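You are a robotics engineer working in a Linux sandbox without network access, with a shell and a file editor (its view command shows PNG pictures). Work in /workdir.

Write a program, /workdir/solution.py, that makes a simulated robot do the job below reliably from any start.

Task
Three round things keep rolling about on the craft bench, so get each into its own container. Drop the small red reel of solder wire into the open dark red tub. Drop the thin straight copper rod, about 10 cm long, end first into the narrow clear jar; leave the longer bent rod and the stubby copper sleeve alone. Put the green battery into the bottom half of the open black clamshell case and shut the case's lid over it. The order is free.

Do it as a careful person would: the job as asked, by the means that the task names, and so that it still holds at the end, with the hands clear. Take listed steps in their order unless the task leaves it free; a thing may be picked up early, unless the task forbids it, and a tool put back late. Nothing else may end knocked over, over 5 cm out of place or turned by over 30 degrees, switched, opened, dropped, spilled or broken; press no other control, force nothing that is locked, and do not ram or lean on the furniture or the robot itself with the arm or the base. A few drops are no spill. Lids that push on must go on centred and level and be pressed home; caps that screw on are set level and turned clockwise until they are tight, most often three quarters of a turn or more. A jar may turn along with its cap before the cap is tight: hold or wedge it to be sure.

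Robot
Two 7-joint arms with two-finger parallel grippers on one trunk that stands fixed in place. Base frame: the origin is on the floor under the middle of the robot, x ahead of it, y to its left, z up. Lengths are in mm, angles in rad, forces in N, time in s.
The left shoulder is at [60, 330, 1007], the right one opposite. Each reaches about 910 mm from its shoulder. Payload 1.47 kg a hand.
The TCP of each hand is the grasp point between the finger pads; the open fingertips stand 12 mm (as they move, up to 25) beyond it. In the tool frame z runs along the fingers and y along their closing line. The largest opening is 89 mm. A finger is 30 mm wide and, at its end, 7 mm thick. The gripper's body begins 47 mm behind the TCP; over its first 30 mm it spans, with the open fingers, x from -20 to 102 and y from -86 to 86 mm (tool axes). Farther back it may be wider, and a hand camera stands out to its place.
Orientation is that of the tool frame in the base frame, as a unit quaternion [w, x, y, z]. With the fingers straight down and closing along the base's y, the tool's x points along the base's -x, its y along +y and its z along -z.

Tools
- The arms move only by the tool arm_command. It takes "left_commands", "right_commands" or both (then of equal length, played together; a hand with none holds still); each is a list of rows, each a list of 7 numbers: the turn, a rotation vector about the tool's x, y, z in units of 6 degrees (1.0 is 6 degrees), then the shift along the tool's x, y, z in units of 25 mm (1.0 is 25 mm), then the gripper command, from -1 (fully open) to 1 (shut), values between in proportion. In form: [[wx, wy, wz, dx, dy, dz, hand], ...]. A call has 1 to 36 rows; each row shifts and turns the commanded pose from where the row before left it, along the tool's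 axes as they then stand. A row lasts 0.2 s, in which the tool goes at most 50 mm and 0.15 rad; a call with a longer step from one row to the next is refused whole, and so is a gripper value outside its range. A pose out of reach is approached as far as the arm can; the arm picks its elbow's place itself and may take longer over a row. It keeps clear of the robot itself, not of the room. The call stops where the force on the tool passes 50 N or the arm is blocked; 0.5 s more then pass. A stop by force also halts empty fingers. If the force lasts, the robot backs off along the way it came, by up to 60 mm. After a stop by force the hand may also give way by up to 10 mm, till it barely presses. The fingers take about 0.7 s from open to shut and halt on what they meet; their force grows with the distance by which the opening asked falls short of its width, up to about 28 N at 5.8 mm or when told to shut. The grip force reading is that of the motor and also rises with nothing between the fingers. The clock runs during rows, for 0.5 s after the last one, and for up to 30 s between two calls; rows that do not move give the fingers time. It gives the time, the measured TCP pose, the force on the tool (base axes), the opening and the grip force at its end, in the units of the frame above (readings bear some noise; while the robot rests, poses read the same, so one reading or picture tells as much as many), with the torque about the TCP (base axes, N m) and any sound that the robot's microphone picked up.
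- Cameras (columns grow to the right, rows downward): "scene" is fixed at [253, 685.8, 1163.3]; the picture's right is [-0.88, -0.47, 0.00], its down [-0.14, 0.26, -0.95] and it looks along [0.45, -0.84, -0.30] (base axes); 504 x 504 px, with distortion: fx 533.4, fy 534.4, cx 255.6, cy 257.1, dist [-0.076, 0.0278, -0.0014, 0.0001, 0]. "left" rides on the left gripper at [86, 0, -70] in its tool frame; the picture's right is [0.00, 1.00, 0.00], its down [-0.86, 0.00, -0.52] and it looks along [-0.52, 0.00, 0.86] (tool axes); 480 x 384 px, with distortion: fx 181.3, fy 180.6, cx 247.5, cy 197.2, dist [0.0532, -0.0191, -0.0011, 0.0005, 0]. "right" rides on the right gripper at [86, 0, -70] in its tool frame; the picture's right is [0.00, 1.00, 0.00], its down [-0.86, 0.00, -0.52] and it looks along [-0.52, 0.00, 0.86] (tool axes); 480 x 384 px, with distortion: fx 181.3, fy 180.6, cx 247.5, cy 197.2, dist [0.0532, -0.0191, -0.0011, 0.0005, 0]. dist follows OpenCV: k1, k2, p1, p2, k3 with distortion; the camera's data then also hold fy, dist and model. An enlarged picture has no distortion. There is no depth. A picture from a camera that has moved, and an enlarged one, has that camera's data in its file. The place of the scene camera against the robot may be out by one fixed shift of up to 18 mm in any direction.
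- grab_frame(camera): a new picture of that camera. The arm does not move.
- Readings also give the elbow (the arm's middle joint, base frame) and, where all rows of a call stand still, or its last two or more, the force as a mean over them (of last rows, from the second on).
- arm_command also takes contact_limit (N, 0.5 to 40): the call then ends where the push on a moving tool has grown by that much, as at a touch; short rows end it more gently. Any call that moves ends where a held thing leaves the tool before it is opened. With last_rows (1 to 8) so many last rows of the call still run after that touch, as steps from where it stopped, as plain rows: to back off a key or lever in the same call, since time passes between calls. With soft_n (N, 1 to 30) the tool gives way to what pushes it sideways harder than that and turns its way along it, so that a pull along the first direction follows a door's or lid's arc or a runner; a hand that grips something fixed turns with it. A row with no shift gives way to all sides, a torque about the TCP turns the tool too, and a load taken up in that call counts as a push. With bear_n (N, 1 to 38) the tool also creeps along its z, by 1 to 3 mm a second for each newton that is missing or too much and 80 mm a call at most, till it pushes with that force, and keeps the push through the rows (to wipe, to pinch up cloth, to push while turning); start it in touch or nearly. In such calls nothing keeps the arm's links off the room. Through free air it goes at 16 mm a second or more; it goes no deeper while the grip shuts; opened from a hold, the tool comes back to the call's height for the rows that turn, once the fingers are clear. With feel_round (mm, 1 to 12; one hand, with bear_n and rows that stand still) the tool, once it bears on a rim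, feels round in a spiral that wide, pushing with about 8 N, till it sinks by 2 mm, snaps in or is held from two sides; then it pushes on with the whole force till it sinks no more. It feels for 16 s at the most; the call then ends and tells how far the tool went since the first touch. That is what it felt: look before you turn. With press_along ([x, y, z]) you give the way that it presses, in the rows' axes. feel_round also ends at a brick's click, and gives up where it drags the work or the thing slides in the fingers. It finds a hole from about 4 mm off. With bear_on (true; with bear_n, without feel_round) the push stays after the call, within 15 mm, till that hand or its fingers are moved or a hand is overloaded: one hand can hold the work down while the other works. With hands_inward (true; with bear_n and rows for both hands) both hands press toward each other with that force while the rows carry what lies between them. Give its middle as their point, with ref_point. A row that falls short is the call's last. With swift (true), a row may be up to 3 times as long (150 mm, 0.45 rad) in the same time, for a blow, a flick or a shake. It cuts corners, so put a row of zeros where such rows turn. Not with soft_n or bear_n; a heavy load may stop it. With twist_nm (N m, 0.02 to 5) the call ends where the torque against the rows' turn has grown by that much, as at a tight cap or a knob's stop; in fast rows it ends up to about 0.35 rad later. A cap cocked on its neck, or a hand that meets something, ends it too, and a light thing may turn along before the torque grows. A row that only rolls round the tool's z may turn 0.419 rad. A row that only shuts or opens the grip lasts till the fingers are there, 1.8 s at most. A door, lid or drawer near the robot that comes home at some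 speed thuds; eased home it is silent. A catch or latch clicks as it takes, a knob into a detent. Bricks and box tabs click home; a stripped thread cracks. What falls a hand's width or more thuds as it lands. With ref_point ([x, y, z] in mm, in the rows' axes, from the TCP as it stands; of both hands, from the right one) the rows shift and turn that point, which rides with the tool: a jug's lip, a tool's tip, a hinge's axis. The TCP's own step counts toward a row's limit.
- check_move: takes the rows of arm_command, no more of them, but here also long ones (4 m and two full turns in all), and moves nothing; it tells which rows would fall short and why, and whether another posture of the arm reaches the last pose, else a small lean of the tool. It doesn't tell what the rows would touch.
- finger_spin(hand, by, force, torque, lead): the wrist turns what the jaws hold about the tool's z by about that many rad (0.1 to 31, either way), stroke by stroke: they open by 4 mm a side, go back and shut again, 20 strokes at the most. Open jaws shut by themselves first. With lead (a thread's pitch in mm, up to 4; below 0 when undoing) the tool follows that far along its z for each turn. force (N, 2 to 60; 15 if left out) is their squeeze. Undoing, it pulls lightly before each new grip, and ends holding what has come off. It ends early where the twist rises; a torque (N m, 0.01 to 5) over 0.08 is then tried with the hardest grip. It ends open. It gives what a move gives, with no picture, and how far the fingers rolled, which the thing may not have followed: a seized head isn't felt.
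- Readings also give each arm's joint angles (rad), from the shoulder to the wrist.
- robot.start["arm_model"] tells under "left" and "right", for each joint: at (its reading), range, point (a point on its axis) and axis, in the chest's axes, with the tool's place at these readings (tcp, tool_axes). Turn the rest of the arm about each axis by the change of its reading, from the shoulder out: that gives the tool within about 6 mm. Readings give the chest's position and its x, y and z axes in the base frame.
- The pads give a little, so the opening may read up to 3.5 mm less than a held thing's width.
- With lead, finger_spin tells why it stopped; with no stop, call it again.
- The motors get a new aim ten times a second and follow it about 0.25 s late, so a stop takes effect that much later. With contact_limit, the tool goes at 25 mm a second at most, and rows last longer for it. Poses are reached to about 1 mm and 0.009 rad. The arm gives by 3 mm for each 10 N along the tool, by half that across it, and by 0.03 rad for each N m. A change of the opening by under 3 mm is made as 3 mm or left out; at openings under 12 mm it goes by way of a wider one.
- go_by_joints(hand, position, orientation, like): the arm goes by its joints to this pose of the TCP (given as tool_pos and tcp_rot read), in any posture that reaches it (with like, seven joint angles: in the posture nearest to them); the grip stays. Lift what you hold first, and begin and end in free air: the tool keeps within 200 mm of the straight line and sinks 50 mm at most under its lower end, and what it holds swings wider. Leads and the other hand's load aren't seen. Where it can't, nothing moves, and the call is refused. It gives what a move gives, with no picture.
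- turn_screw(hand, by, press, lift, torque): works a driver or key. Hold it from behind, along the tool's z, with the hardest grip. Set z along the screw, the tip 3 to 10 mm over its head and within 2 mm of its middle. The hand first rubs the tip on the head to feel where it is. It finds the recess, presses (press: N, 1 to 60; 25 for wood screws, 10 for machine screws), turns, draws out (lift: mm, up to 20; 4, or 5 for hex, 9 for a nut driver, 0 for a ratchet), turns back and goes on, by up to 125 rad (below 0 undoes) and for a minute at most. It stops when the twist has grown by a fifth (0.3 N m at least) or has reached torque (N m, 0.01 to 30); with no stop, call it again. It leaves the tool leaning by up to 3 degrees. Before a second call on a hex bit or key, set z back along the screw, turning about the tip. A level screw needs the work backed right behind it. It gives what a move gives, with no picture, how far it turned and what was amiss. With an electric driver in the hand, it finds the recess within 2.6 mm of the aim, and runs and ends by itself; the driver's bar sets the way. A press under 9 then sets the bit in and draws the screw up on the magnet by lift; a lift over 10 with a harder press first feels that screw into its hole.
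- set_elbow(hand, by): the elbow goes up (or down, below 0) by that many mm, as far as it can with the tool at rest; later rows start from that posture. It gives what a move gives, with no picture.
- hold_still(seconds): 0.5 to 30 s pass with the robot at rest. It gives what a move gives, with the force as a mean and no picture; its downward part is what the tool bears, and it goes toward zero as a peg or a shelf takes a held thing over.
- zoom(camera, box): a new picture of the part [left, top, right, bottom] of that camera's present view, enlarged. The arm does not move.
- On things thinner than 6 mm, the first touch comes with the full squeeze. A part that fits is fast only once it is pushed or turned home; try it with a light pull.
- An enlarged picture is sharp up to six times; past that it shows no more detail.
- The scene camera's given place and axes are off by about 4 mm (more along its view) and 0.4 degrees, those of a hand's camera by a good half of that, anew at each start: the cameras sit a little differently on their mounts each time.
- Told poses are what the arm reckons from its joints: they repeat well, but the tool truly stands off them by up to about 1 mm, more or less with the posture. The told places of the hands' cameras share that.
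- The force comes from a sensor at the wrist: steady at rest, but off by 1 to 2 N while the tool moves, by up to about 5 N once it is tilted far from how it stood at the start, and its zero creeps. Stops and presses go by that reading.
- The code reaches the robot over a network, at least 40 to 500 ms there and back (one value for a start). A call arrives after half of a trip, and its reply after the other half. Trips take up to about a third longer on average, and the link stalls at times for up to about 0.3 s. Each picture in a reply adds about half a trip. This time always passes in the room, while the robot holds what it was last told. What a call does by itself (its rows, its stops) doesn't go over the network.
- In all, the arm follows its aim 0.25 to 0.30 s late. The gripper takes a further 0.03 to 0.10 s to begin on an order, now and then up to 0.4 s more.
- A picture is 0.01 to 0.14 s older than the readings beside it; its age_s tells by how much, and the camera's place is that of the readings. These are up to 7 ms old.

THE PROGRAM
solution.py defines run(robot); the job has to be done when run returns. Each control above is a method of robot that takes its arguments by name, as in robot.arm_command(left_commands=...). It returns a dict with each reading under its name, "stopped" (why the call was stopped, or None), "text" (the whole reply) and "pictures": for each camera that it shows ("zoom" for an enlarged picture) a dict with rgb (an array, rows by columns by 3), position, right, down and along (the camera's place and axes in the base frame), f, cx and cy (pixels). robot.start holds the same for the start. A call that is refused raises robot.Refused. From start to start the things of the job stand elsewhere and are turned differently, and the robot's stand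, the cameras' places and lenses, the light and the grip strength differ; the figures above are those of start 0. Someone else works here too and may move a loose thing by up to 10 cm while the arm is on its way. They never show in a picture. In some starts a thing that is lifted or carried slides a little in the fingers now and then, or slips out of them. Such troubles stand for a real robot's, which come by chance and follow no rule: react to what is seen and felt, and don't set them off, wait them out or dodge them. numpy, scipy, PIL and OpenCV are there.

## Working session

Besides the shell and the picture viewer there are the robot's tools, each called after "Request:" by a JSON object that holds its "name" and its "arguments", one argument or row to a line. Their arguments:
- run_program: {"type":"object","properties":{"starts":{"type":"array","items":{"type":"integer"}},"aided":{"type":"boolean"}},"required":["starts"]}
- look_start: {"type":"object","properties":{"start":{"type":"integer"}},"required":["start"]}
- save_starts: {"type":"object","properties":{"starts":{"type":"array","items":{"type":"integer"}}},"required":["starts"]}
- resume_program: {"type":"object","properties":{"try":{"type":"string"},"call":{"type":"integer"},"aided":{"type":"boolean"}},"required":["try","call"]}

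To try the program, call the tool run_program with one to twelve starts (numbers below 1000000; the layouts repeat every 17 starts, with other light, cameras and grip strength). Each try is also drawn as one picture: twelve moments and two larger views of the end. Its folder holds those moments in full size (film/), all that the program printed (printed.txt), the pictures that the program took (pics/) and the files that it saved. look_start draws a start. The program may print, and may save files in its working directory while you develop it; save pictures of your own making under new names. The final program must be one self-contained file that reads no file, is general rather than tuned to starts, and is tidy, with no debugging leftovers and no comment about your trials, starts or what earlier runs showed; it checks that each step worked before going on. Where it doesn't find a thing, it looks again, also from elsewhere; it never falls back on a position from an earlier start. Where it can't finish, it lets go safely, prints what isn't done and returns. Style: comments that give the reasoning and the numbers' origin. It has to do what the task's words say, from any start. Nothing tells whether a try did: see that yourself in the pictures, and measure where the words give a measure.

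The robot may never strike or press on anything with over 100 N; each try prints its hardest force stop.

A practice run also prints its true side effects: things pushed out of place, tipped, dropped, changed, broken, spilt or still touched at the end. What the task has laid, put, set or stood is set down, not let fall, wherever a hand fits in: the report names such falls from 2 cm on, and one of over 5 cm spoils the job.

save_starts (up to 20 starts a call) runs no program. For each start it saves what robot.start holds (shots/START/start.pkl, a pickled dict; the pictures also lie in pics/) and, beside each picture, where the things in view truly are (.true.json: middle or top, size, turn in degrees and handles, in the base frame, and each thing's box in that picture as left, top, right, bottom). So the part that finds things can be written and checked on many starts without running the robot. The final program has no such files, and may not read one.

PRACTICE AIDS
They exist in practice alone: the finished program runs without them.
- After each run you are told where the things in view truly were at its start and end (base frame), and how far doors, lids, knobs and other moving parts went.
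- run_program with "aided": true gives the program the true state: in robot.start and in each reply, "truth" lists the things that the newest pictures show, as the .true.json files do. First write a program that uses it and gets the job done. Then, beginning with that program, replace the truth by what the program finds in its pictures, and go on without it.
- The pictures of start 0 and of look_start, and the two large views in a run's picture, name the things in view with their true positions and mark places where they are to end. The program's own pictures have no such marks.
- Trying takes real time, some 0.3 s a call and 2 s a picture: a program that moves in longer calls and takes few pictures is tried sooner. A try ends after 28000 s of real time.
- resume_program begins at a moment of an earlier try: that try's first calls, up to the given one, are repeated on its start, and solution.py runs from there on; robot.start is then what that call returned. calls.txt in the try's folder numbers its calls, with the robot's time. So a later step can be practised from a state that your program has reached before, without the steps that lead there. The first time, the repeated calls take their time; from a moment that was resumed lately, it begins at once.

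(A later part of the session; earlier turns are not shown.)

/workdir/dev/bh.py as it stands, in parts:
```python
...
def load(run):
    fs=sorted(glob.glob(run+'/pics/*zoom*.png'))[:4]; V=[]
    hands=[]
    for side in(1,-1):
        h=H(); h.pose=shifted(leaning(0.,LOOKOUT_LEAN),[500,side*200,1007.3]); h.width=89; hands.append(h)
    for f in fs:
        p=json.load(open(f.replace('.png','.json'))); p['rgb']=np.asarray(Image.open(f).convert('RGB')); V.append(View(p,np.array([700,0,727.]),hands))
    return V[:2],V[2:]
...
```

Request:
{"name": "run_program", "arguments": {
  "starts": [5001,5002,5003,5004,5005,5006,5007,5008,5009,5010,5011,5012]
}}

```text
start 5001: the program ran to its end; ended at 198 s after 133 calls; force stops 0; side effects: none; picture: runs/043_start5001/film.png
truly, at the start (base frame, mm): solder wire reel middle [609.0, -45.0, 739.0], turned -180.0 degrees; dark red tub middle [740.0, 150.0, 767.0], turned -180.0 degrees; rechargeable battery middle [610.0, 90.0, 732.0], turned -180.0 degrees; shell case top [746.0, -136.0, 727.0], turned -162.0 degrees; short copper rod middle [680.0, 15.0, 728.0], turned -180.0 degrees; clear parts jar middle [800.0, 20.0, 771.0], turned -180.0 degrees; clamshell case lid middle [771.0, -213.0, 809.0], turned to 95.0 degrees (shut 0.0, open 95.0)
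truly, at the end (base frame, mm): solder wire reel middle [748.0, 155.0, 743.0], turned -169.0 degrees; dark red tub middle [740.0, 150.0, 767.0], turned -180.0 degrees; rechargeable battery middle [746.0, -139.0, 734.0], turned -124.0 degrees; shell case top [746.0, -136.0, 727.0], turned -162.0 degrees; short copper rod middle [812.0, 21.0, 779.0], turned -9.0 degrees; clear parts jar middle [800.0, 20.0, 771.0], turned 180.0 degrees; clamshell case lid middle [746.0, -135.0, 779.0], turned to -0.0 degrees (shut 0.0, open 95.0); copper sleeve middle [630.0, -290.0, 729.0], turned -180.0 degrees; black clamshell case middle [746.0, -136.0, 739.0], turned -162.0 degrees; pliers middle [698.0, -402.0, 731.0], turned -175.0 degrees; grey bench mat middle [802.0, 253.0, 724.0], turned -180.0 degrees; cross screwdriver middle [670.0, -500.0, 738.0], turned -176.0 degrees; bent copper rod middle [839.0, 294.0, 727.0], turned 176.0 degrees
truly, parts that move: clamshell case lid turns from 0 (shut) to 95 (open) degrees: 95 at the start, -0 to 95 on the way, -0 at the end

start 5002: the program ran to its end; ended at 341 s after 175 calls; force stops 0; side effects: none; picture: runs/043_start5002/film.png
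truly, at the start (base frame, mm): solder wire reel middle [609.0, -45.0, 739.0], turned -180.0 degrees; dark red tub middle [740.0, 150.0, 767.0], turned -180.0 degrees; rechargeable battery middle [610.0, 90.0, 732.0], turned -180.0 degrees; shell case top [746.0, -136.0, 727.0], turned -162.0 degrees; short copper rod middle [680.0, 15.0, 728.0], turned -180.0 degrees; clear parts jar middle [800.0, 20.0, 771.0], turned -180.0 degrees; clamshell case lid middle [771.0, -213.0, 809.0], turned to 95.0 degrees (shut 0.0, open 95.0)
truly, at the end (base frame, mm): solder wire reel middle [743.0, 150.0, 743.0], turned -162.0 degrees; dark red tub middle [740.0, 150.0, 767.0], turned -180.0 degrees; rechargeable battery middle [715.0, -152.0, 734.0], turned -34.0 degrees; shell case top [746.0, -136.0, 727.0], turned -162.0 degrees; short copper rod middle [790.0, 21.0, 779.0], turned 164.0 degrees; clear parts jar middle [800.0, 20.0, 771.0], turned -180.0 degrees; clamshell case lid middle [746.0, -135.0, 779.0], turned to -0.0 degrees (shut 0.0, open 95.0); copper sleeve middle [630.0, -290.0, 729.0], turned -180.0 degrees; black clamshell case middle [746.0, -136.0, 739.0], turned -162.0 degrees; pliers middle [698.0, -402.0, 731.0], turned -175.0 degrees; grey bench mat middle [802.0, 253.0, 724.0], turned -180.0 degrees; cross screwdriver middle [670.0, -500.0, 738.0], turned -176.0 degrees; bent copper rod middle [839.0, 294.0, 727.0], turned 176.0 degrees
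truly, parts that move: clamshell case lid turns from 0 (shut) to 95 (open) degrees: 95 at the start, -0 to 95 on the way, -0 at the end
Starting over: the fingers missed the battery
Starting over: the battery slipped out of the fingers

start 5003: the program ran to its end; ended at 284 s after 175 calls; force stops 0; side effects: none; picture: runs/043_start5003/film.png
truly, at the start (base frame, mm): solder wire reel middle [609.0, -45.0, 739.0], turned 180.0 degrees; dark red tub middle [740.0, 150.0, 767.0], turned 180.0 degrees; rechargeable battery middle [610.0, 90.0, 732.0], turned 180.0 degrees; shell case top [746.0, -136.0, 727.0], turned -162.0 degrees; short copper rod middle [680.0, 15.0, 728.0], turned 180.0 degrees; clear parts jar middle [800.0, 20.0, 771.0], turned 180.0 degrees; clamshell case lid middle [770.0, -214.0, 809.0], turned to 95.0 degrees (shut 0.0, open 95.0); copper sleeve middle [630.0, -290.0, 729.0], turned 180.0 degrees
truly, at the end (base frame, mm): solder wire reel middle [753.0, 151.0, 743.0], turned -165.0 degrees; dark red tub middle [743.0, 152.0, 767.0], turned -177.0 degrees; rechargeable battery middle [752.0, -166.0, 734.0], turned -128.0 degrees; short copper rod middle [814.0, 30.0, 779.0], turned -171.0 degrees; clear parts jar middle [808.0, 26.0, 771.0], turned 179.0 degrees; clamshell case lid middle [755.0, -160.0, 779.0], turned to -0.0 degrees (shut 0.0, open 95.0); copper sleeve middle [630.0, -290.0, 729.0], turned 180.0 degrees; black clamshell case middle [755.0, -161.0, 739.0], turned -167.0 degrees; pliers middle [698.0, -403.0, 731.0], turned -175.0 degrees; grey bench mat middle [802.0, 253.0, 724.0], turned 180.0 degrees; cross screwdriver middle [670.0, -500.0, 738.0], turned -176.0 degrees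; bent copper rod middle [839.0, 293.0, 727.0], turned 176.0 degrees
truly, parts that move: clamshell case lid turns from 0 (shut) to 95 (open) degrees: 95 at the start, -0 to 95 on the way, -0 at the end
Starting over: the rod slipped out of the fingers

start 5004: the program ran to its end; ended at 239 s after 133 calls; force stops 0; side effects: none; picture: runs/043_start5004/film.png
truly, at the start (base frame, mm): solder wire reel middle [609.0, -45.0, 739.0], turned 180.0 degrees; dark red tub middle [740.0, 150.0, 767.0], turned 180.0 degrees; rechargeable battery middle [610.0, 90.0, 732.0], turned 180.0 degrees; shell case top [746.0, -136.0, 727.0], turned -162.0 degrees; short copper rod middle [680.0, 15.0, 728.0], turned 180.0 degrees; clear parts jar middle [800.0, 20.0, 771.0], turned 180.0 degrees; clamshell case lid middle [770.0, -214.0, 809.0], turned to 95.0 degrees (shut 0.0, open 95.0); copper sleeve middle [630.0, -290.0, 729.0], turned 180.0 degrees
truly, at the end (base frame, mm): solder wire reel middle [756.0, 150.0, 743.0], turned -161.0 degrees; dark red tub middle [741.0, 151.0, 767.0], turned -179.0 degrees; rechargeable battery middle [746.0, -144.0, 734.0], turned -125.0 degrees; shell case top [746.0, -136.0, 727.0], turned -162.0 degrees; short copper rod middle [801.0, 22.0, 779.0], turned -115.0 degrees; clear parts jar middle [800.0, 20.0, 771.0], turned 180.0 degrees; clamshell case lid middle [746.0, -135.0, 779.0], turned to -0.0 degrees (shut 0.0, open 95.0); copper sleeve middle [630.0, -290.0, 729.0], turned 180.0 degrees; black clamshell case middle [746.0, -136.0, 739.0], turned -162.0 degrees; pliers middle [698.0, -403.0, 731.0], turned -175.0 degrees; grey bench mat middle [802.0, 253.0, 724.0], turned 180.0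 degrees; cross screwdriver middle [670.0, -500.0, 738.0], turned -176.0 degrees; bent copper rod middle [839.0, 293.0, 727.0], turned 176.0 degrees
truly, parts that move: clamshell case lid turns from 0 (shut) to 95 (open) degrees: 95 at the start, -0 to 95 on the way, -0 at the end

start 5005: the program ran to its end; ended at 331 s after 180 calls; force stops 0; side effects: none; picture: runs/043_start5005/film.png
truly, at the start (base frame, mm): solder wire reel middle [609.0, -95.0, 739.0], turned 180.0 degrees; dark red tub middle [740.0, 100.0, 767.0], turned 180.0 degrees; rechargeable battery middle [610.0, 40.0, 732.0], turned 180.0 degrees; shell case top [746.0, -186.0, 727.0], turned -162.0 degrees; short copper rod middle [680.0, -35.0, 728.0], turned 180.0 degrees; clear parts jar middle [800.0, -30.0, 771.0], turned 180.0 degrees; clamshell case lid middle [770.0, -264.0, 809.0], turned to 95.0 degrees (shut 0.0, open 95.0)
truly, at the end (base frame, mm): solder wire reel middle [726.0, 108.0, 743.0], turned -162.0 degrees; dark red tub middle [740.0, 100.0, 767.0], turned 180.0 degrees; rechargeable battery middle [745.0, -186.0, 734.0], turned -128.0 degrees; short copper rod middle [794.0, -30.0, 778.0], turned -167.0 degrees; clear parts jar middle [800.0, -30.0, 771.0], turned 180.0 degrees; clamshell case lid middle [746.0, -185.0, 779.0], turned to -0.0 degrees (shut 0.0, open 95.0); copper sleeve middle [630.0, -340.0, 729.0], turned 180.0 degrees; black clamshell case middle [746.0, -186.0, 739.0], turned -162.0 degrees; grey bench mat middle [802.0, 203.0, 724.0], turned 180.0 degrees; pliers middle [698.0, -453.0, 731.0], turned -175.0 degrees; bent copper rod middle [839.0, 243.0, 727.0], turned 176.0 degrees
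truly, parts that move: clamshell case lid turns from 0 (shut) to 95 (open) degrees: 95 at the start, -0 to 95 on the way, -0 at the end
Starting over: the fingers missed the rod

start 5006: the program ran to its end; ended at 247 s after 136 calls; force stops 0; side effects: none; picture: runs/043_start5006/film.png
truly, at the start (base frame, mm): solder wire reel middle [609.0, -45.0, 739.0], turned 180.0 degrees; dark red tub middle [740.0, 150.0, 767.0], turned 180.0 degrees; rechargeable battery middle [610.0, 90.0, 732.0], turned 180.0 degrees; shell case top [746.0, -136.0, 727.0], turned -162.0 degrees; short copper rod middle [680.0, 15.0, 728.0], turned 180.0 degrees; clear parts jar middle [800.0, 20.0, 771.0], turned 180.0 degrees; clamshell case lid middle [770.0, -214.0, 809.0], turned to 95.0 degrees (shut 0.0, open 95.0); copper sleeve middle [630.0, -290.0, 729.0], turned 180.0 degrees
truly, at the end (base frame, mm): solder wire reel middle [737.0, 149.0, 743.0], turned -130.0 degrees; dark red tub middle [740.0, 149.0, 767.0], turned 180.0 degrees; rechargeable battery middle [744.0, -140.0, 734.0], turned -124.0 degrees; shell case top [746.0, -136.0, 727.0], turned -162.0 degrees; short copper rod middle [809.0, 15.0, 779.0], turned -42.0 degrees; clear parts jar middle [800.0, 20.0, 771.0], turned 180.0 degrees; clamshell case lid middle [746.0, -135.0, 779.0], turned to -0.0 degrees (shut 0.0, open 95.0); copper sleeve middle [630.0, -290.0, 729.0], turned 180.0 degrees; black clamshell case middle [746.0, -136.0, 739.0], turned -162.0 degrees; pliers middle [698.0, -403.0, 731.0], turned -175.0 degrees; grey bench mat middle [802.0, 253.0, 724.0], turned 180.0 degrees; cross screwdriver middle [670.0, -500.0, 738.0], turned -176.0 degrees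; bent copper rod middle [839.0, 293.0, 727.0], turned 176.0 degrees
truly, parts that move: clamshell case lid turns from 0 (shut) to 95 (open) degrees: 95 at the start, -0 to 95 on the way, -0 at the end

start 5007: the program ran to its end; ended at 329 s after 157 calls; force stops 0; side effects: none; picture: runs/043_start5007/film.png
truly, at the start (base frame, mm): solder wire reel middle [659.0, -95.0, 739.0], turned 180.0 degrees; dark red tub middle [790.0, 100.0, 767.0], turned 180.0 degrees; rechargeable battery middle [660.0, 40.0, 732.0], turned 180.0 degrees; shell case top [796.0, -186.0, 727.0], turned -162.0 degrees; short copper rod middle [730.0, -35.0, 728.0], turned 180.0 degrees; clear parts jar middle [850.0, -30.0, 771.0], turned 180.0 degrees; clamshell case lid middle [820.0, -264.0, 809.0], turned to 95.0 degrees (shut 0.0, open 95.0); copper sleeve middle [680.0, -340.0, 729.0], turned 180.0 degrees
truly, at the end (base frame, mm): solder wire reel middle [796.0, 95.0, 743.0], turned -168.0 degrees; dark red tub middle [789.0, 99.0, 767.0], turned -179.0 degrees; rechargeable battery middle [792.0, -185.0, 734.0], turned -128.0 degrees; short copper rod middle [852.0, -29.0, 779.0], turned -112.0 degrees; clear parts jar middle [850.0, -30.0, 771.0], turned 180.0 degrees; clamshell case lid middle [796.0, -185.0, 779.0], turned to -0.0 degrees (shut 0.0, open 95.0); copper sleeve middle [680.0, -340.0, 729.0], turned 180.0 degrees; black clamshell case middle [796.0, -186.0, 739.0], turned -162.0 degrees; grey bench mat middle [852.0, 203.0, 724.0], turned 180.0 degrees
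truly, parts that move: clamshell case lid turns from 0 (shut) to 95 (open) degrees: 95 at the start, -0 to 95 on the way, -0 at the end
Starting over: the fingers missed the battery

start 5008: the program ran to its end; ended at 301 s after 179 calls; force stops 0; side effects: none; picture: runs/043_start5008/film.png
truly, at the start (base frame, mm): solder wire reel middle [609.0, -45.0, 739.0], turned 180.0 degrees; dark red tub middle [740.0, 150.0, 767.0], turned 180.0 degrees; rechargeable battery middle [610.0, 90.0, 732.0], turned 180.0 degrees; shell case top [746.0, -136.0, 727.0], turned -162.0 degrees; short copper rod middle [680.0, 15.0, 728.0], turned 180.0 degrees; clear parts jar middle [800.0, 20.0, 771.0], turned 180.0 degrees; clamshell case lid middle [770.0, -214.0, 809.0], turned to 95.0 degrees (shut 0.0, open 95.0); copper sleeve middle [630.0, -290.0, 729.0], turned 180.0 degrees; black clamshell case middle [746.0, -136.0, 739.0], turned -162.0 degrees
truly, at the end (base frame, mm): solder wire reel middle [752.0, 152.0, 743.0], turned -161.0 degrees; dark red tub middle [743.0, 151.0, 767.0], turned -177.0 degrees; rechargeable battery middle [743.0, -138.0, 734.0], turned -124.0 degrees; short copper rod middle [800.0, 23.0, 779.0], turned -124.0 degrees; clear parts jar middle [800.0, 20.0, 771.0], turned 180.0 degrees; clamshell case lid middle [746.0, -135.0, 779.0], turned to -0.0 degrees (shut 0.0, open 95.0); copper sleeve middle [630.0, -290.0, 729.0], turned 180.0 degrees; black clamshell case middle [746.0, -136.0, 739.0], turned -162.0 degrees; pliers middle [698.0, -403.0, 731.0], turned -175.0 degrees; grey bench mat middle [802.0, 253.0, 724.0], turned 180.0 degrees; cross screwdriver middle [670.0, -500.0, 738.0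], turned -176.0 degrees; bent copper rod middle [839.0, 293.0, 727.0], turned 176.0 degrees
truly, parts that move: clamshell case lid turns from 0 (shut) to 95 (open) degrees: 95 at the start, -0 to 95 on the way, -0 at the end
Starting over: the battery slipped out of the fingers
Starting over: the rod slipped out of the fingers

start 5009: the program ran to its end; ended at 228 s after 133 calls; force stops 0; side effects: none; picture: runs/043_start5009/film.png
truly, at the start (base frame, mm): solder wire reel middle [609.0, -45.0, 739.0], turned 180.0 degrees; dark red tub middle [740.0, 150.0, 767.0], turned 180.0 degrees; rechargeable battery middle [610.0, 90.0, 732.0], turned 180.0 degrees; shell case top [746.0, -136.0, 727.0], turned -162.0 degrees; short copper rod middle [680.0, 15.0, 728.0], turned 180.0 degrees; clear parts jar middle [800.0, 20.0, 771.0], turned 180.0 degrees; clamshell case lid middle [770.0, -214.0, 809.0], turned to 95.0 degrees (shut 0.0, open 95.0); copper sleeve middle [630.0, -290.0, 729.0], turned 180.0 degrees
truly, at the end (base frame, mm): solder wire reel middle [744.0, 149.0, 743.0], turned -130.0 degrees; dark red tub middle [740.0, 150.0, 767.0], turned -180.0 degrees; rechargeable battery middle [746.0, -137.0, 734.0], turned -124.0 degrees; short copper rod middle [803.0, 22.0, 779.0], turned -124.0 degrees; clear parts jar middle [800.0, 20.0, 771.0], turned 180.0 degrees; clamshell case lid middle [746.0, -135.0, 779.0], turned to -0.0 degrees (shut 0.0, open 95.0); copper sleeve middle [630.0, -290.0, 729.0], turned 180.0 degrees; black clamshell case middle [746.0, -136.0, 739.0], turned -162.0 degrees; pliers middle [698.0, -403.0, 731.0], turned -175.0 degrees; grey bench mat middle [802.0, 253.0,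 724.0], turned 180.0 degrees; cross screwdriver middle [670.0, -500.0, 738.0], turned -176.0 degrees; bent copper rod middle [839.0, 293.0, 727.0], turned 176.0 degrees
truly, parts that move: clamshell case lid turns from 0 (shut) to 95 (open) degrees: 95 at the start, -0 to 95 on the way, -0 at the end

start 5010: the program ran to its end; ended at 219 s after 134 calls; force stops 0; side effects: none; picture: runs/043_start5010/film.png
truly, at the start (base frame, mm): solder wire reel middle [609.0, 5.0, 739.0], turned -180.0 degrees; dark red tub middle [740.0, 200.0, 767.0], turned -180.0 degrees; rechargeable battery middle [610.0, 140.0, 732.0], turned -180.0 degrees; shell case top [746.0, -86.0, 727.0], turned -162.0 degrees; short copper rod middle [680.0, 65.0, 728.0], turned -180.0 degrees; clear parts jar middle [800.0, 70.0, 771.0], turned -180.0 degrees; clamshell case lid middle [771.0, -163.0, 809.0], turned to 95.0 degrees (shut 0.0, open 95.0)
truly, at the end (base frame, mm): solder wire reel middle [743.0, 201.0, 743.0], turned -164.0 degrees; dark red tub middle [741.0, 201.0, 767.0], turned -179.0 degrees; rechargeable battery middle [740.0, -81.0, 734.0], turned 149.0 degrees; short copper rod middle [810.0, 70.0, 779.0], turned -8.0 degrees; clear parts jar middle [800.0, 70.0, 771.0], turned -180.0 degrees; clamshell case lid middle [746.0, -85.0, 779.0], turned to -0.0 degrees (shut 0.0, open 95.0); copper sleeve middle [630.0, -240.0, 729.0], turned -180.0 degrees; pliers middle [698.0, -352.0, 731.0], turned -175.0 degrees; black clamshell case middle [746.0, -86.0, 739.0], turned -162.0 degrees; cross screwdriver middle [670.0, -450.0, 738.0], turned -176.0 degrees; grey bench mat middle [802.0, 303.0, 724.0], turned -180.0 degrees
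truly, parts that move: clamshell case lid turns from 0 (shut) to 95 (open) degrees: 95 at the start, -0 to 95 on the way, -0 at the end

start 5011: the program ran to its end; ended at 229 s after 158 calls; force stops 0; side effects: none; picture: runs/043_start5011/film.png
truly, at the start (base frame, mm): solder wire reel middle [609.0, 55.0, 739.0], turned 180.0 degrees; dark red tub middle [740.0, 250.0, 767.0], turned 180.0 degrees; rechargeable battery middle [610.0, 190.0, 732.0], turned 180.0 degrees; shell case top [746.0, -36.0, 727.0], turned -162.0 degrees; short copper rod middle [680.0, 115.0, 728.0], turned 180.0 degrees; clear parts jar middle [800.0, 120.0, 771.0], turned 180.0 degrees; clamshell case lid middle [771.0, -114.0, 809.0], turned to 95.0 degrees (shut 0.0, open 95.0); copper sleeve middle [630.0, -190.0, 729.0], turned 180.0 degrees
truly, at the end (base frame, mm): solder wire reel middle [735.0, 249.0, 743.0], turned -132.0 degrees; dark red tub middle [740.0, 249.0, 767.0], turned 179.0 degrees; rechargeable battery middle [738.0, -35.0, 734.0], turned 152.0 degrees; shell case top [746.0, -36.0, 727.0], turned -162.0 degrees; short copper rod middle [800.0, 119.0, 779.0], turned -150.0 degrees; clear parts jar middle [800.0, 120.0, 771.0], turned 180.0 degrees; clamshell case lid middle [746.0, -35.0, 779.0], turned to -0.0 degrees (shut 0.0, open 95.0); copper sleeve middle [630.0, -190.0, 729.0], turned 180.0 degrees; pliers middle [698.0, -303.0, 731.0], turned -175.0 degrees; cross screwdriver middle [670.0, -400.0, 738.0], turned -176.0 degrees; black clamshell case middle [746.0, -36.0, 739.0], turned -162.0 degrees; grey bench mat middle [802.0, 353.0, 724.0], turned 180.0 degrees
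truly, parts that move: clamshell case lid turns from 0 (shut) to 95 (open) degrees: 95 at the start, -0 to 95 on the way, -0 at the end
Starting over: the fingers missed the rod

start 5012: the program ran to its end; ended at 266 s after 131 calls; force stops 0; side effects: none; picture: runs/043_start5012/film.png
truly, at the start (base frame, mm): solder wire reel middle [659.0, 5.0, 739.0], turned 180.0 degrees; dark red tub middle [790.0, 200.0, 767.0], turned 180.0 degrees; rechargeable battery middle [660.0, 140.0, 732.0], turned 180.0 degrees; shell case top [796.0, -86.0, 727.0], turned -162.0 degrees; short copper rod middle [730.0, 65.0, 728.0], turned 180.0 degrees; clear parts jar middle [850.0, 70.0, 771.0], turned 180.0 degrees; clamshell case lid middle [821.0, -164.0, 809.0], turned to 95.0 degrees (shut 0.0, open 95.0); copper sleeve middle [680.0, -240.0, 729.0], turned 180.0 degrees
truly, at the end (base frame, mm): solder wire reel middle [792.0, 209.0, 743.0], turned -166.0 degrees; dark red tub middle [791.0, 200.0, 767.0], turned -179.0 degrees; rechargeable battery middle [793.0, -82.0, 734.0], turned 159.0 degrees; short copper rod middle [846.0, 69.0, 778.0], turned -155.0 degrees; clear parts jar middle [850.0, 70.0, 771.0], turned 180.0 degrees; clamshell case lid middle [796.0, -85.0, 779.0], turned to -0.0 degrees (shut 0.0, open 95.0); copper sleeve middle [680.0, -240.0, 729.0], turned 180.0 degrees; pliers middle [748.0, -353.0, 731.0], turned -175.0 degrees; black clamshell case middle [796.0, -86.0, 739.0], turned -162.0 degrees; cross screwdriver middle [720.0, -450.0, 738.0], turned -176.0 degrees
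truly, parts that move: clamshell case lid turns from 0 (shut) to 95 (open) degrees: 95 at the start, -0 to 95 on the way, -0 at the end
```

```bash
cd /workdir; awk '{print $1,$4}' runs/043_start5003/calls.txt | sed -n '101,175p' | awk '{if($2!=p){printf "%s:%s ",$1,substr($2,1,2)};p=$2}'; python3 - <<'EOF'
import glob,json,numpy as np
from PIL import Image
fs=sorted(glob.glob('/workdir/runs/043_start5003/pics/*zoom*.json'))
sel=[f for f in fs for p in [json.load(open(f))] if abs(p['position'][1]-200)<6 and abs(p['position'][0]-521)<8 and p['cx']<100 and p['f']<420]
print(len(sel),[f[-13:-10] for f in sel])
sel=sel[3:7]
W=Image.new('RGB',(1280,300))
for k,f in enumerate(sel): W.paste(Image.open(f.replace('.json','.png')).crop((60,40,380,340)),(320*(k%4),300*(k//4)))
W.save('/workdir/dev/m.png')
EOF
```

```text
101:ch 102:ar 103:ch 104:ar 105:zo 106:ar 111:ch 112:ar 113:ch 114:ar 115:ch 116:ar 117:zo 125:ch 126:ar 127:ch 128:ar 132:ch 133:ar 134:ch 135:ar 136:zo 144:ch 145:ar 146:ch 147:ar 148:zo 149:ar 154:ch 155:ar 156:zo 157:ar 159:zo 160:ar 163:ch 164:ar 165:go 166:ch 167:ar 168:zo 7 ['005', '046', '086', '114', '141', '163', '199']
```

View /workdir/dev/m.png

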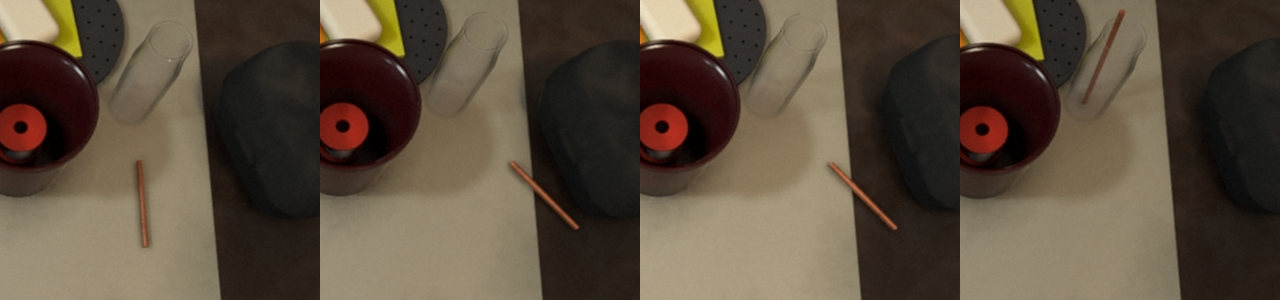

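```bash
cd /workdir && cmp solution.py dev/clean_v5.py && echo same && wc -l solution.py && grep -n -i -E "truth|open\(|pickle|start [0-9]|trial|debug|imwrite|\.save" solution.py; python -m pyflakes solution.py
```

```text
same
1428 solution.py
636:    def scores(layers, trials):
637:        return np.concatenate([model.score(views, layers, *placing(trials[k:k + 1000]))
638:                               for k in range(0, len(trials), 1000)])
648:            trials = best + grid(*[np.unique(np.arange(-2, 3) * step * share) for step in steps])
649:            results = scores(layers, trials)
650:            best = trials[np.argmax(results)]
1149:    def case_is_open(self, cameras):
1207:            if "lid" in self.done and self.case_is_open(cameras):
python3.13: No module named pyflakes
```

Request:
{"name": "run_program", "arguments": {
  "starts": [6001,6002,6003,6004,6005,6006,6007,6008,6009,6010,6011,6012]
}}

```text
start 6001: the program ran to its end; ended at 253 s after 137 calls; force stops 0; side effects: none; picture: runs/044_start6001/film.png
truly, at the start (base frame, mm): solder wire reel middle [609.0, -45.0, 739.0], turned 180.0 degrees; dark red tub middle [740.0, 150.0, 767.0], turned 180.0 degrees; rechargeable battery middle [610.0, 90.0, 732.0], turned 180.0 degrees; shell case top [746.0, -136.0, 727.0], turned -162.0 degrees; short copper rod middle [680.0, 15.0, 728.0], turned 180.0 degrees; clear parts jar middle [800.0, 20.0, 771.0], turned 180.0 degrees; clamshell case lid middle [770.0, -214.0, 809.0], turned to 95.0 degrees (shut 0.0, open 95.0)
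truly, at the end (base frame, mm): solder wire reel middle [743.0, 140.0, 743.0], turned -162.0 degrees; dark red tub middle [741.0, 148.0, 767.0], turned 179.0 degrees; rechargeable battery middle [743.0, -139.0, 734.0], turned -124.0 degrees; short copper rod middle [799.0, 19.0, 779.0], turned -103.0 degrees; clear parts jar middle [800.0, 20.0, 771.0], turned 180.0 degrees; clamshell case lid middle [746.0, -135.0, 779.0], turned to -0.0 degrees (shut 0.0, open 95.0); copper sleeve middle [630.0, -290.0, 729.0], turned 180.0 degrees; black clamshell case middle [746.0, -136.0, 739.0], turned -162.0 degrees; pliers middle [698.0, -403.0, 731.0], turned -175.0 degrees; grey bench mat middle [802.0, 253.0, 724.0], turned 180.0 degrees; cross screwdriver middle [670.0, -500.0, 738.0], turned -176.0 degrees; bent copper rod middle [839.0, 293.0, 727.0], turned 176.0 degrees
truly, parts that move: clamshell case lid turns from 0 (shut) to 95 (open) degrees: 95 at the start, -0 to 95 on the way, -0 at the end

start 6002: the program ran to its end; ended at 261 s after 158 calls; force stops 0; side effects: none; picture: runs/044_start6002/film.png
truly, at the start (base frame, mm): solder wire reel middle [609.0, -95.0, 739.0], turned 180.0 degrees; dark red tub middle [740.0, 100.0, 767.0], turned 180.0 degrees; rechargeable battery middle [610.0, 40.0, 732.0], turned 180.0 degrees; shell case top [746.0, -186.0, 727.0], turned -162.0 degrees; short copper rod middle [680.0, -35.0, 728.0], turned 180.0 degrees; clear parts jar middle [800.0, -30.0, 771.0], turned 180.0 degrees; clamshell case lid middle [770.0, -264.0, 809.0], turned to 95.0 degrees (shut 0.0, open 95.0); copper sleeve middle [630.0, -340.0, 729.0], turned 180.0 degrees; black clamshell case middle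 [746.0, -186.0, 739.0], turned -162.0 degrees
truly, at the end (base frame, mm): solder wire reel middle [741.0, 101.0, 743.0], turned -161.0 degrees; dark red tub middle [740.0, 100.0, 767.0], turned 180.0 degrees; rechargeable battery middle [743.0, -185.0, 734.0], turned -128.0 degrees; short copper rod middle [793.0, -28.0, 779.0], turned 176.0 degrees; clear parts jar middle [800.0, -30.0, 771.0], turned 180.0 degrees; clamshell case lid middle [746.0, -185.0, 779.0], turned to -0.0 degrees (shut 0.0, open 95.0); copper sleeve middle [630.0, -340.0, 729.0], turned 180.0 degrees; black clamshell case middle [746.0, -186.0, 739.0], turned -162.0 degrees; grey bench mat middle [802.0, 203.0, 724.0], turned 180.0 degrees; 35 mm steel nail middle [679.0, 446.0, 728.0], turned 180.0 degrees; pliers middle [698.0, -453.0, 731.0], turned -175.0 degrees; 45 mm steel nail middle [725.0, 433.0, 728.0], turned 150.0 degrees; bent copper rod middle [839.0, 243.0, 727.0], turned 176.0 degrees
truly, parts that move: clamshell case lid turns from 0 (shut) to 95 (open) degrees: 95 at the start, -0 to 95 on the way, -0 at the end
Starting over: the fingers missed the rod

start 6003: the program ran to its end; ended at 370 s after 179 calls; force stops 0; side effects: none; picture: runs/044_start6003/film.png
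truly, at the start (base frame, mm): solder wire reel middle [609.0, -45.0, 739.0], turned 180.0 degrees; dark red tub middle [740.0, 150.0, 767.0], turned 180.0 degrees; rechargeable battery middle [610.0, 90.0, 732.0], turned 180.0 degrees; shell case top [746.0, -136.0, 727.0], turned -162.0 degrees; short copper rod middle [680.0, 15.0, 728.0], turned 180.0 degrees; clear parts jar middle [800.0, 20.0, 771.0], turned 180.0 degrees; clamshell case lid middle [770.0, -214.0, 809.0], turned to 95.0 degrees (shut 0.0, open 95.0); copper sleeve middle [630.0, -290.0, 729.0], turned 180.0 degrees
truly, at the end (base frame, mm): solder wire reel middle [742.0, 144.0, 743.0], turned -119.0 degrees; dark red tub middle [740.0, 150.0, 767.0], turned -180.0 degrees; rechargeable battery middle [746.0, -139.0, 734.0], turned -124.0 degrees; short copper rod middle [794.0, 19.0, 778.0], turned 176.0 degrees; clear parts jar middle [800.0, 20.0, 771.0], turned 180.0 degrees; clamshell case lid middle [746.0, -135.0, 779.0], turned to -0.0 degrees (shut 0.0, open 95.0); copper sleeve middle [630.0, -290.0, 729.0], turned 180.0 degrees; black clamshell case middle [746.0, -136.0, 739.0], turned -162.0 degrees; pliers middle [698.0, -403.0, 731.0], turned -175.0 degrees; grey bench mat middle [802.0, 253.0, 724.0], turned 180.0 degrees; cross screwdriver middle [670.0, -500.0, 738.0], turned -176.0 degrees; bent copper rod middle [839.0, 293.0, 727.0], turned 176.0 degrees
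truly, parts that move: clamshell case lid turns from 0 (shut) to 95 (open) degrees: 95 at the start, -0 to 95 on the way, -0 at the end
Starting over: the rod slipped out of the fingers
Starting over: the fingers missed the rod

start 6004: the program ran to its end; ended at 256 s after 133 calls; force stops 0; side effects: none; picture: runs/044_start6004/film.png
truly, at the start (base frame, mm): solder wire reel middle [609.0, -45.0, 739.0], turned 180.0 degrees; dark red tub middle [740.0, 150.0, 767.0], turned 180.0 degrees; rechargeable battery middle [610.0, 90.0, 732.0], turned 180.0 degrees; shell case top [746.0, -136.0, 727.0], turned -162.0 degrees; short copper rod middle [680.0, 15.0, 728.0], turned 180.0 degrees; clear parts jar middle [800.0, 20.0, 771.0], turned 180.0 degrees; clamshell case lid middle [770.0, -214.0, 809.0], turned to 95.0 degrees (shut 0.0, open 95.0); copper sleeve middle [630.0, -290.0, 729.0], turned 180.0 degrees
truly, at the end (base frame, mm): solder wire reel middle [749.0, 152.0, 743.0], turned -162.0 degrees; dark red tub middle [740.0, 151.0, 767.0], turned 179.0 degrees; rechargeable battery middle [741.0, -139.0, 734.0], turned -124.0 degrees; shell case top [746.0, -136.0, 727.0], turned -162.0 degrees; short copper rod middle [808.0, 20.0, 779.0], turned -9.0 degrees; clear parts jar middle [800.0, 20.0, 771.0], turned 180.0 degrees; clamshell case lid middle [746.0, -135.0, 779.0], turned to -0.0 degrees (shut 0.0, open 95.0); copper sleeve middle [630.0, -290.0, 729.0], turned 180.0 degrees; black clamshell case middle [746.0, -136.0, 739.0], turned -162.0 degrees; pliers middle [698.0, -403.0, 731.0], turned -175.0 degrees; grey bench mat middle [802.0, 253.0, 724.0], turned 180.0 degrees; cross screwdriver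 middle [670.0, -500.0, 738.0], turned -176.0 degrees; bent copper rod middle [839.0, 293.0, 727.0], turned 176.0 degrees
truly, parts that move: clamshell case lid turns from 0 (shut) to 95 (open) degrees: 95 at the start, -0 to 95 on the way, -0 at the end

start 6005: the program ran to its end; ended at 391 s after 214 calls; force stops 0; side effects: none; picture: runs/044_start6005/film.png
truly, at the start (base frame, mm): solder wire reel middle [609.0, -45.0, 739.0], turned -180.0 degrees; dark red tub middle [740.0, 150.0, 767.0], turned -180.0 degrees; rechargeable battery middle [610.0, 90.0, 732.0], turned -180.0 degrees; shell case top [746.0, -136.0, 727.0], turned -162.0 degrees; short copper rod middle [680.0, 15.0, 728.0], turned -180.0 degrees; clear parts jar middle [800.0, 20.0, 771.0], turned -180.0 degrees; clamshell case lid middle [771.0, -213.0, 809.0], turned to 95.0 degrees (shut 0.0, open 95.0)
truly, at the end (base frame, mm): solder wire reel middle [745.0, 150.0, 743.0], turned -166.0 degrees; dark red tub middle [740.0, 150.0, 767.0], turned -179.0 degrees; rechargeable battery middle [742.0, -138.0, 734.0], turned -124.0 degrees; short copper rod middle [875.0, -2.0, 728.0], turned 164.0 degrees; clear parts jar middle [799.0, 21.0, 771.0], turned 180.0 degrees; clamshell case lid middle [746.0, -135.0, 779.0], turned to -0.0 degrees (shut 0.0, open 95.0); copper sleeve middle [630.0, -290.0, 729.0], turned -180.0 degrees; black clamshell case middle [746.0, -136.0, 739.0], turned -162.0 degrees; pliers middle [698.0, -402.0, 731.0], turned -175.0 degrees; grey bench mat middle [802.0, 253.0, 724.0], turned -180.0 degrees; cross screwdriver middle [670.0, -500.0, 738.0], turned -176.0 degrees; bent copper rod middle [839.0, 294.0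, 727.0], turned 176.0 degrees
truly, parts that move: clamshell case lid turns from 0 (shut) to 95 (open) degrees: 95 at the start, -0 to 95 on the way, -0 at the end
Starting over: the rod slipped out of the fingers
Starting over: the left hand was stopped: stopped in row 1 (left hand): the held thing left the tool; the commanded pose is now the measured one
Starting over: neither hand can get at the rod
Starting over: neither hand can get at the rod
Starting over: neither hand can get at the rod
Starting over: neither hand can get at the rod
Starting over: neither hand can get at the rod
Starting over: neither hand can get at the rod
Starting over: neither hand can get at the rod
Starting over: neither hand can get at the rod
Starting over: neither hand can get at the rod
Starting over: neither hand can get at the rod
Starting over: neither hand can get at the rod
Not done: the rod is not in the jar.

start 6006: the program ran to its end; ended at 265 s after 156 calls; force stops 0; side effects: none; picture: runs/044_start6006/film.png
truly, at the start (base frame, mm): solder wire reel middle [609.0, -45.0, 739.0], turned 180.0 degrees; dark red tub middle [740.0, 150.0, 767.0], turned 180.0 degrees; rechargeable battery middle [610.0, 90.0, 732.0], turned 180.0 degrees; shell case top [746.0, -136.0, 727.0], turned -162.0 degrees; short copper rod middle [680.0, 15.0, 728.0], turned 180.0 degrees; clear parts jar middle [800.0, 20.0, 771.0], turned 180.0 degrees; clamshell case lid middle [770.0, -214.0, 809.0], turned to 95.0 degrees (shut 0.0, open 95.0); copper sleeve middle [630.0, -290.0, 729.0], turned 180.0 degrees; black clamshell case middle [746.0, -136.0, 739.0], turned -162.0 degrees
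truly, at the end (base frame, mm): solder wire reel middle [754.0, 149.0, 743.0], turned -161.0 degrees; dark red tub middle [742.0, 150.0, 767.0], turned -178.0 degrees; rechargeable battery middle [743.0, -140.0, 734.0], turned -124.0 degrees; short copper rod middle [807.0, 17.0, 779.0], turned 144.0 degrees; clear parts jar middle [800.0, 20.0, 771.0], turned 180.0 degrees; clamshell case lid middle [746.0, -135.0, 779.0], turned to -0.0 degrees (shut 0.0, open 95.0); copper sleeve middle [630.0, -290.0, 729.0], turned 180.0 degrees; black clamshell case middle [746.0, -136.0, 739.0], turned -162.0 degrees; pliers middle [698.0, -403.0, 731.0], turned -175.0 degrees; grey bench mat middle [802.0, 253.0, 724.0], turned 180.0 degrees; cross screwdriver middle [670.0, -500.0, 738.0], turned -176.0 degrees; bent copper rod middle [839.0, 293.0, 727.0], turned 176.0 degrees
truly, parts that move: clamshell case lid turns from 0 (shut) to 95 (open) degrees: 95 at the start, -0 to 95 on the way, -0 at the end
Starting over: the rod slipped out of the fingers

start 6007: the program ran to its end; ended at 227 s after 133 calls; force stops 0; side effects: none; picture: runs/044_start6007/film.png
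truly, at the start (base frame, mm): solder wire reel middle [609.0, -45.0, 739.0], turned -180.0 degrees; dark red tub middle [740.0, 150.0, 767.0], turned -180.0 degrees; rechargeable battery middle [610.0, 90.0, 732.0], turned -180.0 degrees; shell case top [746.0, -136.0, 727.0], turned -162.0 degrees; short copper rod middle [680.0, 15.0, 728.0], turned -180.0 degrees; clear parts jar middle [800.0, 20.0, 771.0], turned -180.0 degrees; clamshell case lid middle [771.0, -213.0, 809.0], turned to 95.0 degrees (shut 0.0, open 95.0)
truly, at the end (base frame, mm): solder wire reel middle [751.0, 150.0, 743.0], turned -162.0 degrees; dark red tub middle [741.0, 151.0, 767.0], turned -178.0 degrees; rechargeable battery middle [746.0, -138.0, 734.0], turned -124.0 degrees; shell case top [746.0, -136.0, 727.0], turned -162.0 degrees; short copper rod middle [801.0, 20.0, 779.0], turned -127.0 degrees; clear parts jar middle [800.0, 20.0, 771.0], turned 180.0 degrees; clamshell case lid middle [746.0, -135.0, 779.0], turned to -0.0 degrees (shut 0.0, open 95.0); copper sleeve middle [630.0, -290.0, 729.0], turned -180.0 degrees; black clamshell case middle [746.0, -136.0, 739.0], turned -162.0 degrees; pliers middle [698.0, -402.0, 731.0], turned -175.0 degrees; grey bench mat middle [802.0, 253.0, 724.0], turned -180.0 degrees; cross screwdriver middle [670.0, -500.0, 738.0], turned -176.0 degrees; bent copper rod middle [839.0, 294.0, 727.0], turned 176.0 degrees
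truly, parts that move: clamshell case lid turns from 0 (shut) to 95 (open) degrees: 95 at the start, -0 to 95 on the way, -0 at the end

start 6008: the program ran to its end; ended at 237 s after 134 calls; force stops 0; side effects: none; picture: runs/044_start6008/film.png
truly, at the start (base frame, mm): solder wire reel middle [609.0, -95.0, 739.0], turned 180.0 degrees; dark red tub middle [740.0, 100.0, 767.0], turned 180.0 degrees; rechargeable battery middle [610.0, 40.0, 732.0], turned 180.0 degrees; shell case top [746.0, -186.0, 727.0], turned -162.0 degrees; short copper rod middle [680.0, -35.0, 728.0], turned 180.0 degrees; clear parts jar middle [800.0, -30.0, 771.0], turned 180.0 degrees; clamshell case lid middle [770.0, -264.0, 809.0], turned to 95.0 degrees (shut 0.0, open 95.0); copper sleeve middle [630.0, -340.0, 729.0], turned 180.0 degrees
truly, at the end (base frame, mm): solder wire reel middle [742.0, 100.0, 743.0], turned -164.0 degrees; dark red tub middle [740.0, 99.0, 767.0], turned 180.0 degrees; rechargeable battery middle [747.0, -189.0, 734.0], turned -128.0 degrees; shell case top [746.0, -186.0, 727.0], turned -162.0 degrees; short copper rod middle [807.0, -27.0, 779.0], turned 33.0 degrees; clear parts jar middle [800.0, -30.0, 771.0], turned 180.0 degrees; clamshell case lid middle [746.0, -185.0, 779.0], turned to -0.0 degrees (shut 0.0, open 95.0); copper sleeve middle [630.0, -340.0, 729.0], turned 180.0 degrees; black clamshell case middle [746.0, -186.0, 739.0], turned -162.0 degrees; grey bench mat middle [802.0, 203.0, 724.0], turned 180.0 degrees; pliers middle [698.0, -453.0, 731.0], turned -175.0 degrees; bent copper rod middle [839.0, 243.0, 727.0], turned 176.0 degrees
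truly, parts that move: clamshell case lid turns from 0 (shut) to 95 (open) degrees: 95 at the start, -0 to 95 on the way, -0 at the end

start 6009: the program ran to its end; ended at 256 s after 156 calls; force stops 0; side effects: none; picture: runs/044_start6009/film.png
truly, at the start (base frame, mm): solder wire reel middle [609.0, -45.0, 739.0], turned -180.0 degrees; dark red tub middle [740.0, 150.0, 767.0], turned -180.0 degrees; rechargeable battery middle [610.0, 90.0, 732.0], turned -180.0 degrees; shell case top [746.0, -136.0, 727.0], turned -162.0 degrees; short copper rod middle [680.0, 15.0, 728.0], turned -180.0 degrees; clear parts jar middle [800.0, 20.0, 771.0], turned -180.0 degrees; clamshell case lid middle [771.0, -213.0, 809.0], turned to 95.0 degrees (shut 0.0, open 95.0)
truly, at the end (base frame, mm): solder wire reel middle [749.0, 148.0, 743.0], turned -126.0 degrees; dark red tub middle [741.0, 150.0, 767.0], turned -179.0 degrees; rechargeable battery middle [701.0, -145.0, 734.0], turned 147.0 degrees; short copper rod middle [806.0, 24.0, 779.0], turned 17.0 degrees; clear parts jar middle [800.0, 20.0, 771.0], turned 180.0 degrees; clamshell case lid middle [746.0, -135.0, 779.0], turned to -0.0 degrees (shut 0.0, open 95.0); copper sleeve middle [630.0, -290.0, 729.0], turned -180.0 degrees; black clamshell case middle [746.0, -136.0, 739.0], turned -162.0 degrees; pliers middle [698.0, -402.0, 731.0], turned -175.0 degrees; grey bench mat middle [802.0, 253.0, 724.0], turned -180.0 degrees; cross screwdriver middle [670.0, -500.0, 738.0], turned -176.0 degrees; bent copper rod middle [839.0, 294.0, 727.0], turned 176.0 degrees
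truly, parts that move: clamshell case lid turns from 0 (shut) to 95 (open) degrees: 95 at the start, -0 to 95 on the way, -0 at the end
Starting over: the fingers missed the battery

start 6010: the program ran to its end; ended at 272 s after 154 calls; force stops 0; side effects: none; picture: runs/044_start6010/film.png
truly, at the start (base frame, mm): solder wire reel middle [659.0, -95.0, 739.0], turned 180.0 degrees; dark red tub middle [790.0, 100.0, 767.0], turned 180.0 degrees; rechargeable battery middle [660.0, 40.0, 732.0], turned 180.0 degrees; shell case top [796.0, -186.0, 727.0], turned -162.0 degrees; short copper rod middle [730.0, -35.0, 728.0], turned 180.0 degrees; clear parts jar middle [850.0, -30.0, 771.0], turned 180.0 degrees; clamshell case lid middle [820.0, -264.0, 809.0], turned to 95.0 degrees (shut 0.0, open 95.0); copper sleeve middle [680.0, -340.0, 729.0], turned 180.0 degrees
truly, at the end (base frame, mm): solder wire reel middle [804.0, 98.0, 743.0], turned -162.0 degrees; dark red tub middle [791.0, 100.0, 767.0], turned -178.0 degrees; rechargeable battery middle [794.0, -183.0, 734.0], turned -128.0 degrees; short copper rod middle [856.0, -23.0, 779.0], turned 37.0 degrees; clear parts jar middle [850.0, -30.0, 771.0], turned 180.0 degrees; clamshell case lid middle [796.0, -185.0, 779.0], turned to -0.0 degrees (shut 0.0, open 95.0); copper sleeve middle [680.0, -340.0, 729.0], turned 180.0 degrees; black clamshell case middle [796.0, -186.0, 739.0], turned -162.0 degrees; grey bench mat middle [852.0, 203.0, 724.0], turned 180.0 degrees; pliers middle [748.0, -453.0, 731.0], turned -175.0 degrees
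truly, parts that move: clamshell case lid turns from 0 (shut) to 95 (open) degrees: 95 at the start, -0 to 95 on the way, -0 at the end
Starting over: the fingers missed the rod

start 6011: the program ran to its end; ended at 422 s after 242 calls; force stops 0; side effects: none; picture: runs/044_start6011/film.png
truly, at the start (base frame, mm): solder wire reel middle [609.0, -45.0, 739.0], turned -180.0 degrees; dark red tub middle [740.0, 150.0, 767.0], turned -180.0 degrees; rechargeable battery middle [610.0, 90.0, 732.0], turned -180.0 degrees; shell case top [746.0, -136.0, 727.0], turned -162.0 degrees; short copper rod middle [680.0, 15.0, 728.0], turned -180.0 degrees; clear parts jar middle [800.0, 20.0, 771.0], turned -180.0 degrees; clamshell case lid middle [771.0, -213.0, 809.0], turned to 95.0 degrees (shut 0.0, open 95.0)
truly, at the end (base frame, mm): solder wire reel middle [729.0, 143.0, 743.0], turned -138.0 degrees; dark red tub middle [741.0, 148.0, 767.0], turned 179.0 degrees; rechargeable battery middle [748.0, -153.0, 734.0], turned -125.0 degrees; shell case top [752.0, -153.0, 727.0], turned -162.0 degrees; short copper rod middle [802.0, 19.0, 779.0], turned -93.0 degrees; clear parts jar middle [800.0, 20.0, 771.0], turned 180.0 degrees; clamshell case lid middle [752.0, -152.0, 779.0], turned to -0.0 degrees (shut 0.0, open 95.0); copper sleeve middle [630.0, -290.0, 729.0], turned -180.0 degrees; black clamshell case middle [752.0, -153.0, 739.0], turned -162.0 degrees; pliers middle [698.0, -402.0, 731.0], turned -175.0 degrees; grey bench mat middle [802.0, 253.0, 724.0], turned -180.0 degrees; cross screwdriver middle [670.0, -500.0, 738.0], turned -176.0 degrees; bent copper rod middle [839.0, 294.0, 727.0], turned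 176.0 degrees
truly, parts that move: clamshell case lid turns from 0 (shut) to 95 (open) degrees: 95 at the start, -0 to 95 on the way, -0 at the end
Starting over: the battery slipped out of the fingers

start 6012: the program ran to its end; ended at 264 s after 155 calls; force stops 0; side effects: none; picture: runs/044_start6012/film.png
truly, at the start (base frame, mm): solder wire reel middle [609.0, -45.0, 739.0], turned 180.0 degrees; dark red tub middle [740.0, 150.0, 767.0], turned 180.0 degrees; rechargeable battery middle [610.0, 90.0, 732.0], turned 180.0 degrees; shell case top [746.0, -136.0, 727.0], turned -162.0 degrees; short copper rod middle [680.0, 15.0, 728.0], turned 180.0 degrees; clear parts jar middle [800.0, 20.0, 771.0], turned 180.0 degrees; clamshell case lid middle [770.0, -214.0, 809.0], turned to 95.0 degrees (shut 0.0, open 95.0); copper sleeve middle [630.0, -290.0, 729.0], turned 180.0 degrees
truly, at the end (base frame, mm): solder wire reel middle [735.0, 150.0, 743.0], turned -131.0 degrees; dark red tub middle [740.0, 150.0, 767.0], turned 180.0 degrees; rechargeable battery middle [746.0, -137.0, 734.0], turned -124.0 degrees; short copper rod middle [803.0, 20.0, 779.0], turned 11.0 degrees; clear parts jar middle [800.0, 20.0, 771.0], turned 180.0 degrees; clamshell case lid middle [746.0, -135.0, 779.0], turned to -0.0 degrees (shut 0.0, open 95.0); copper sleeve middle [630.0, -290.0, 729.0], turned 180.0 degrees; black clamshell case middle [746.0, -136.0, 739.0], turned -162.0 degrees; pliers middle [698.0, -403.0, 731.0], turned -175.0 degrees; grey bench mat middle [802.0, 253.0, 724.0], turned 180.0 degrees; cross screwdriver middle [670.0, -500.0, 738.0], turned -176.0 degrees; bent copper rod middle [839.0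, 293.0, 727.0], turned 176.0 degrees
truly, parts that move: clamshell case lid turns from 0 (shut) to 95 (open) degrees: 95 at the start, -0 to 95 on the way, -0 at the end
Starting over: the fingers missed the rod
```

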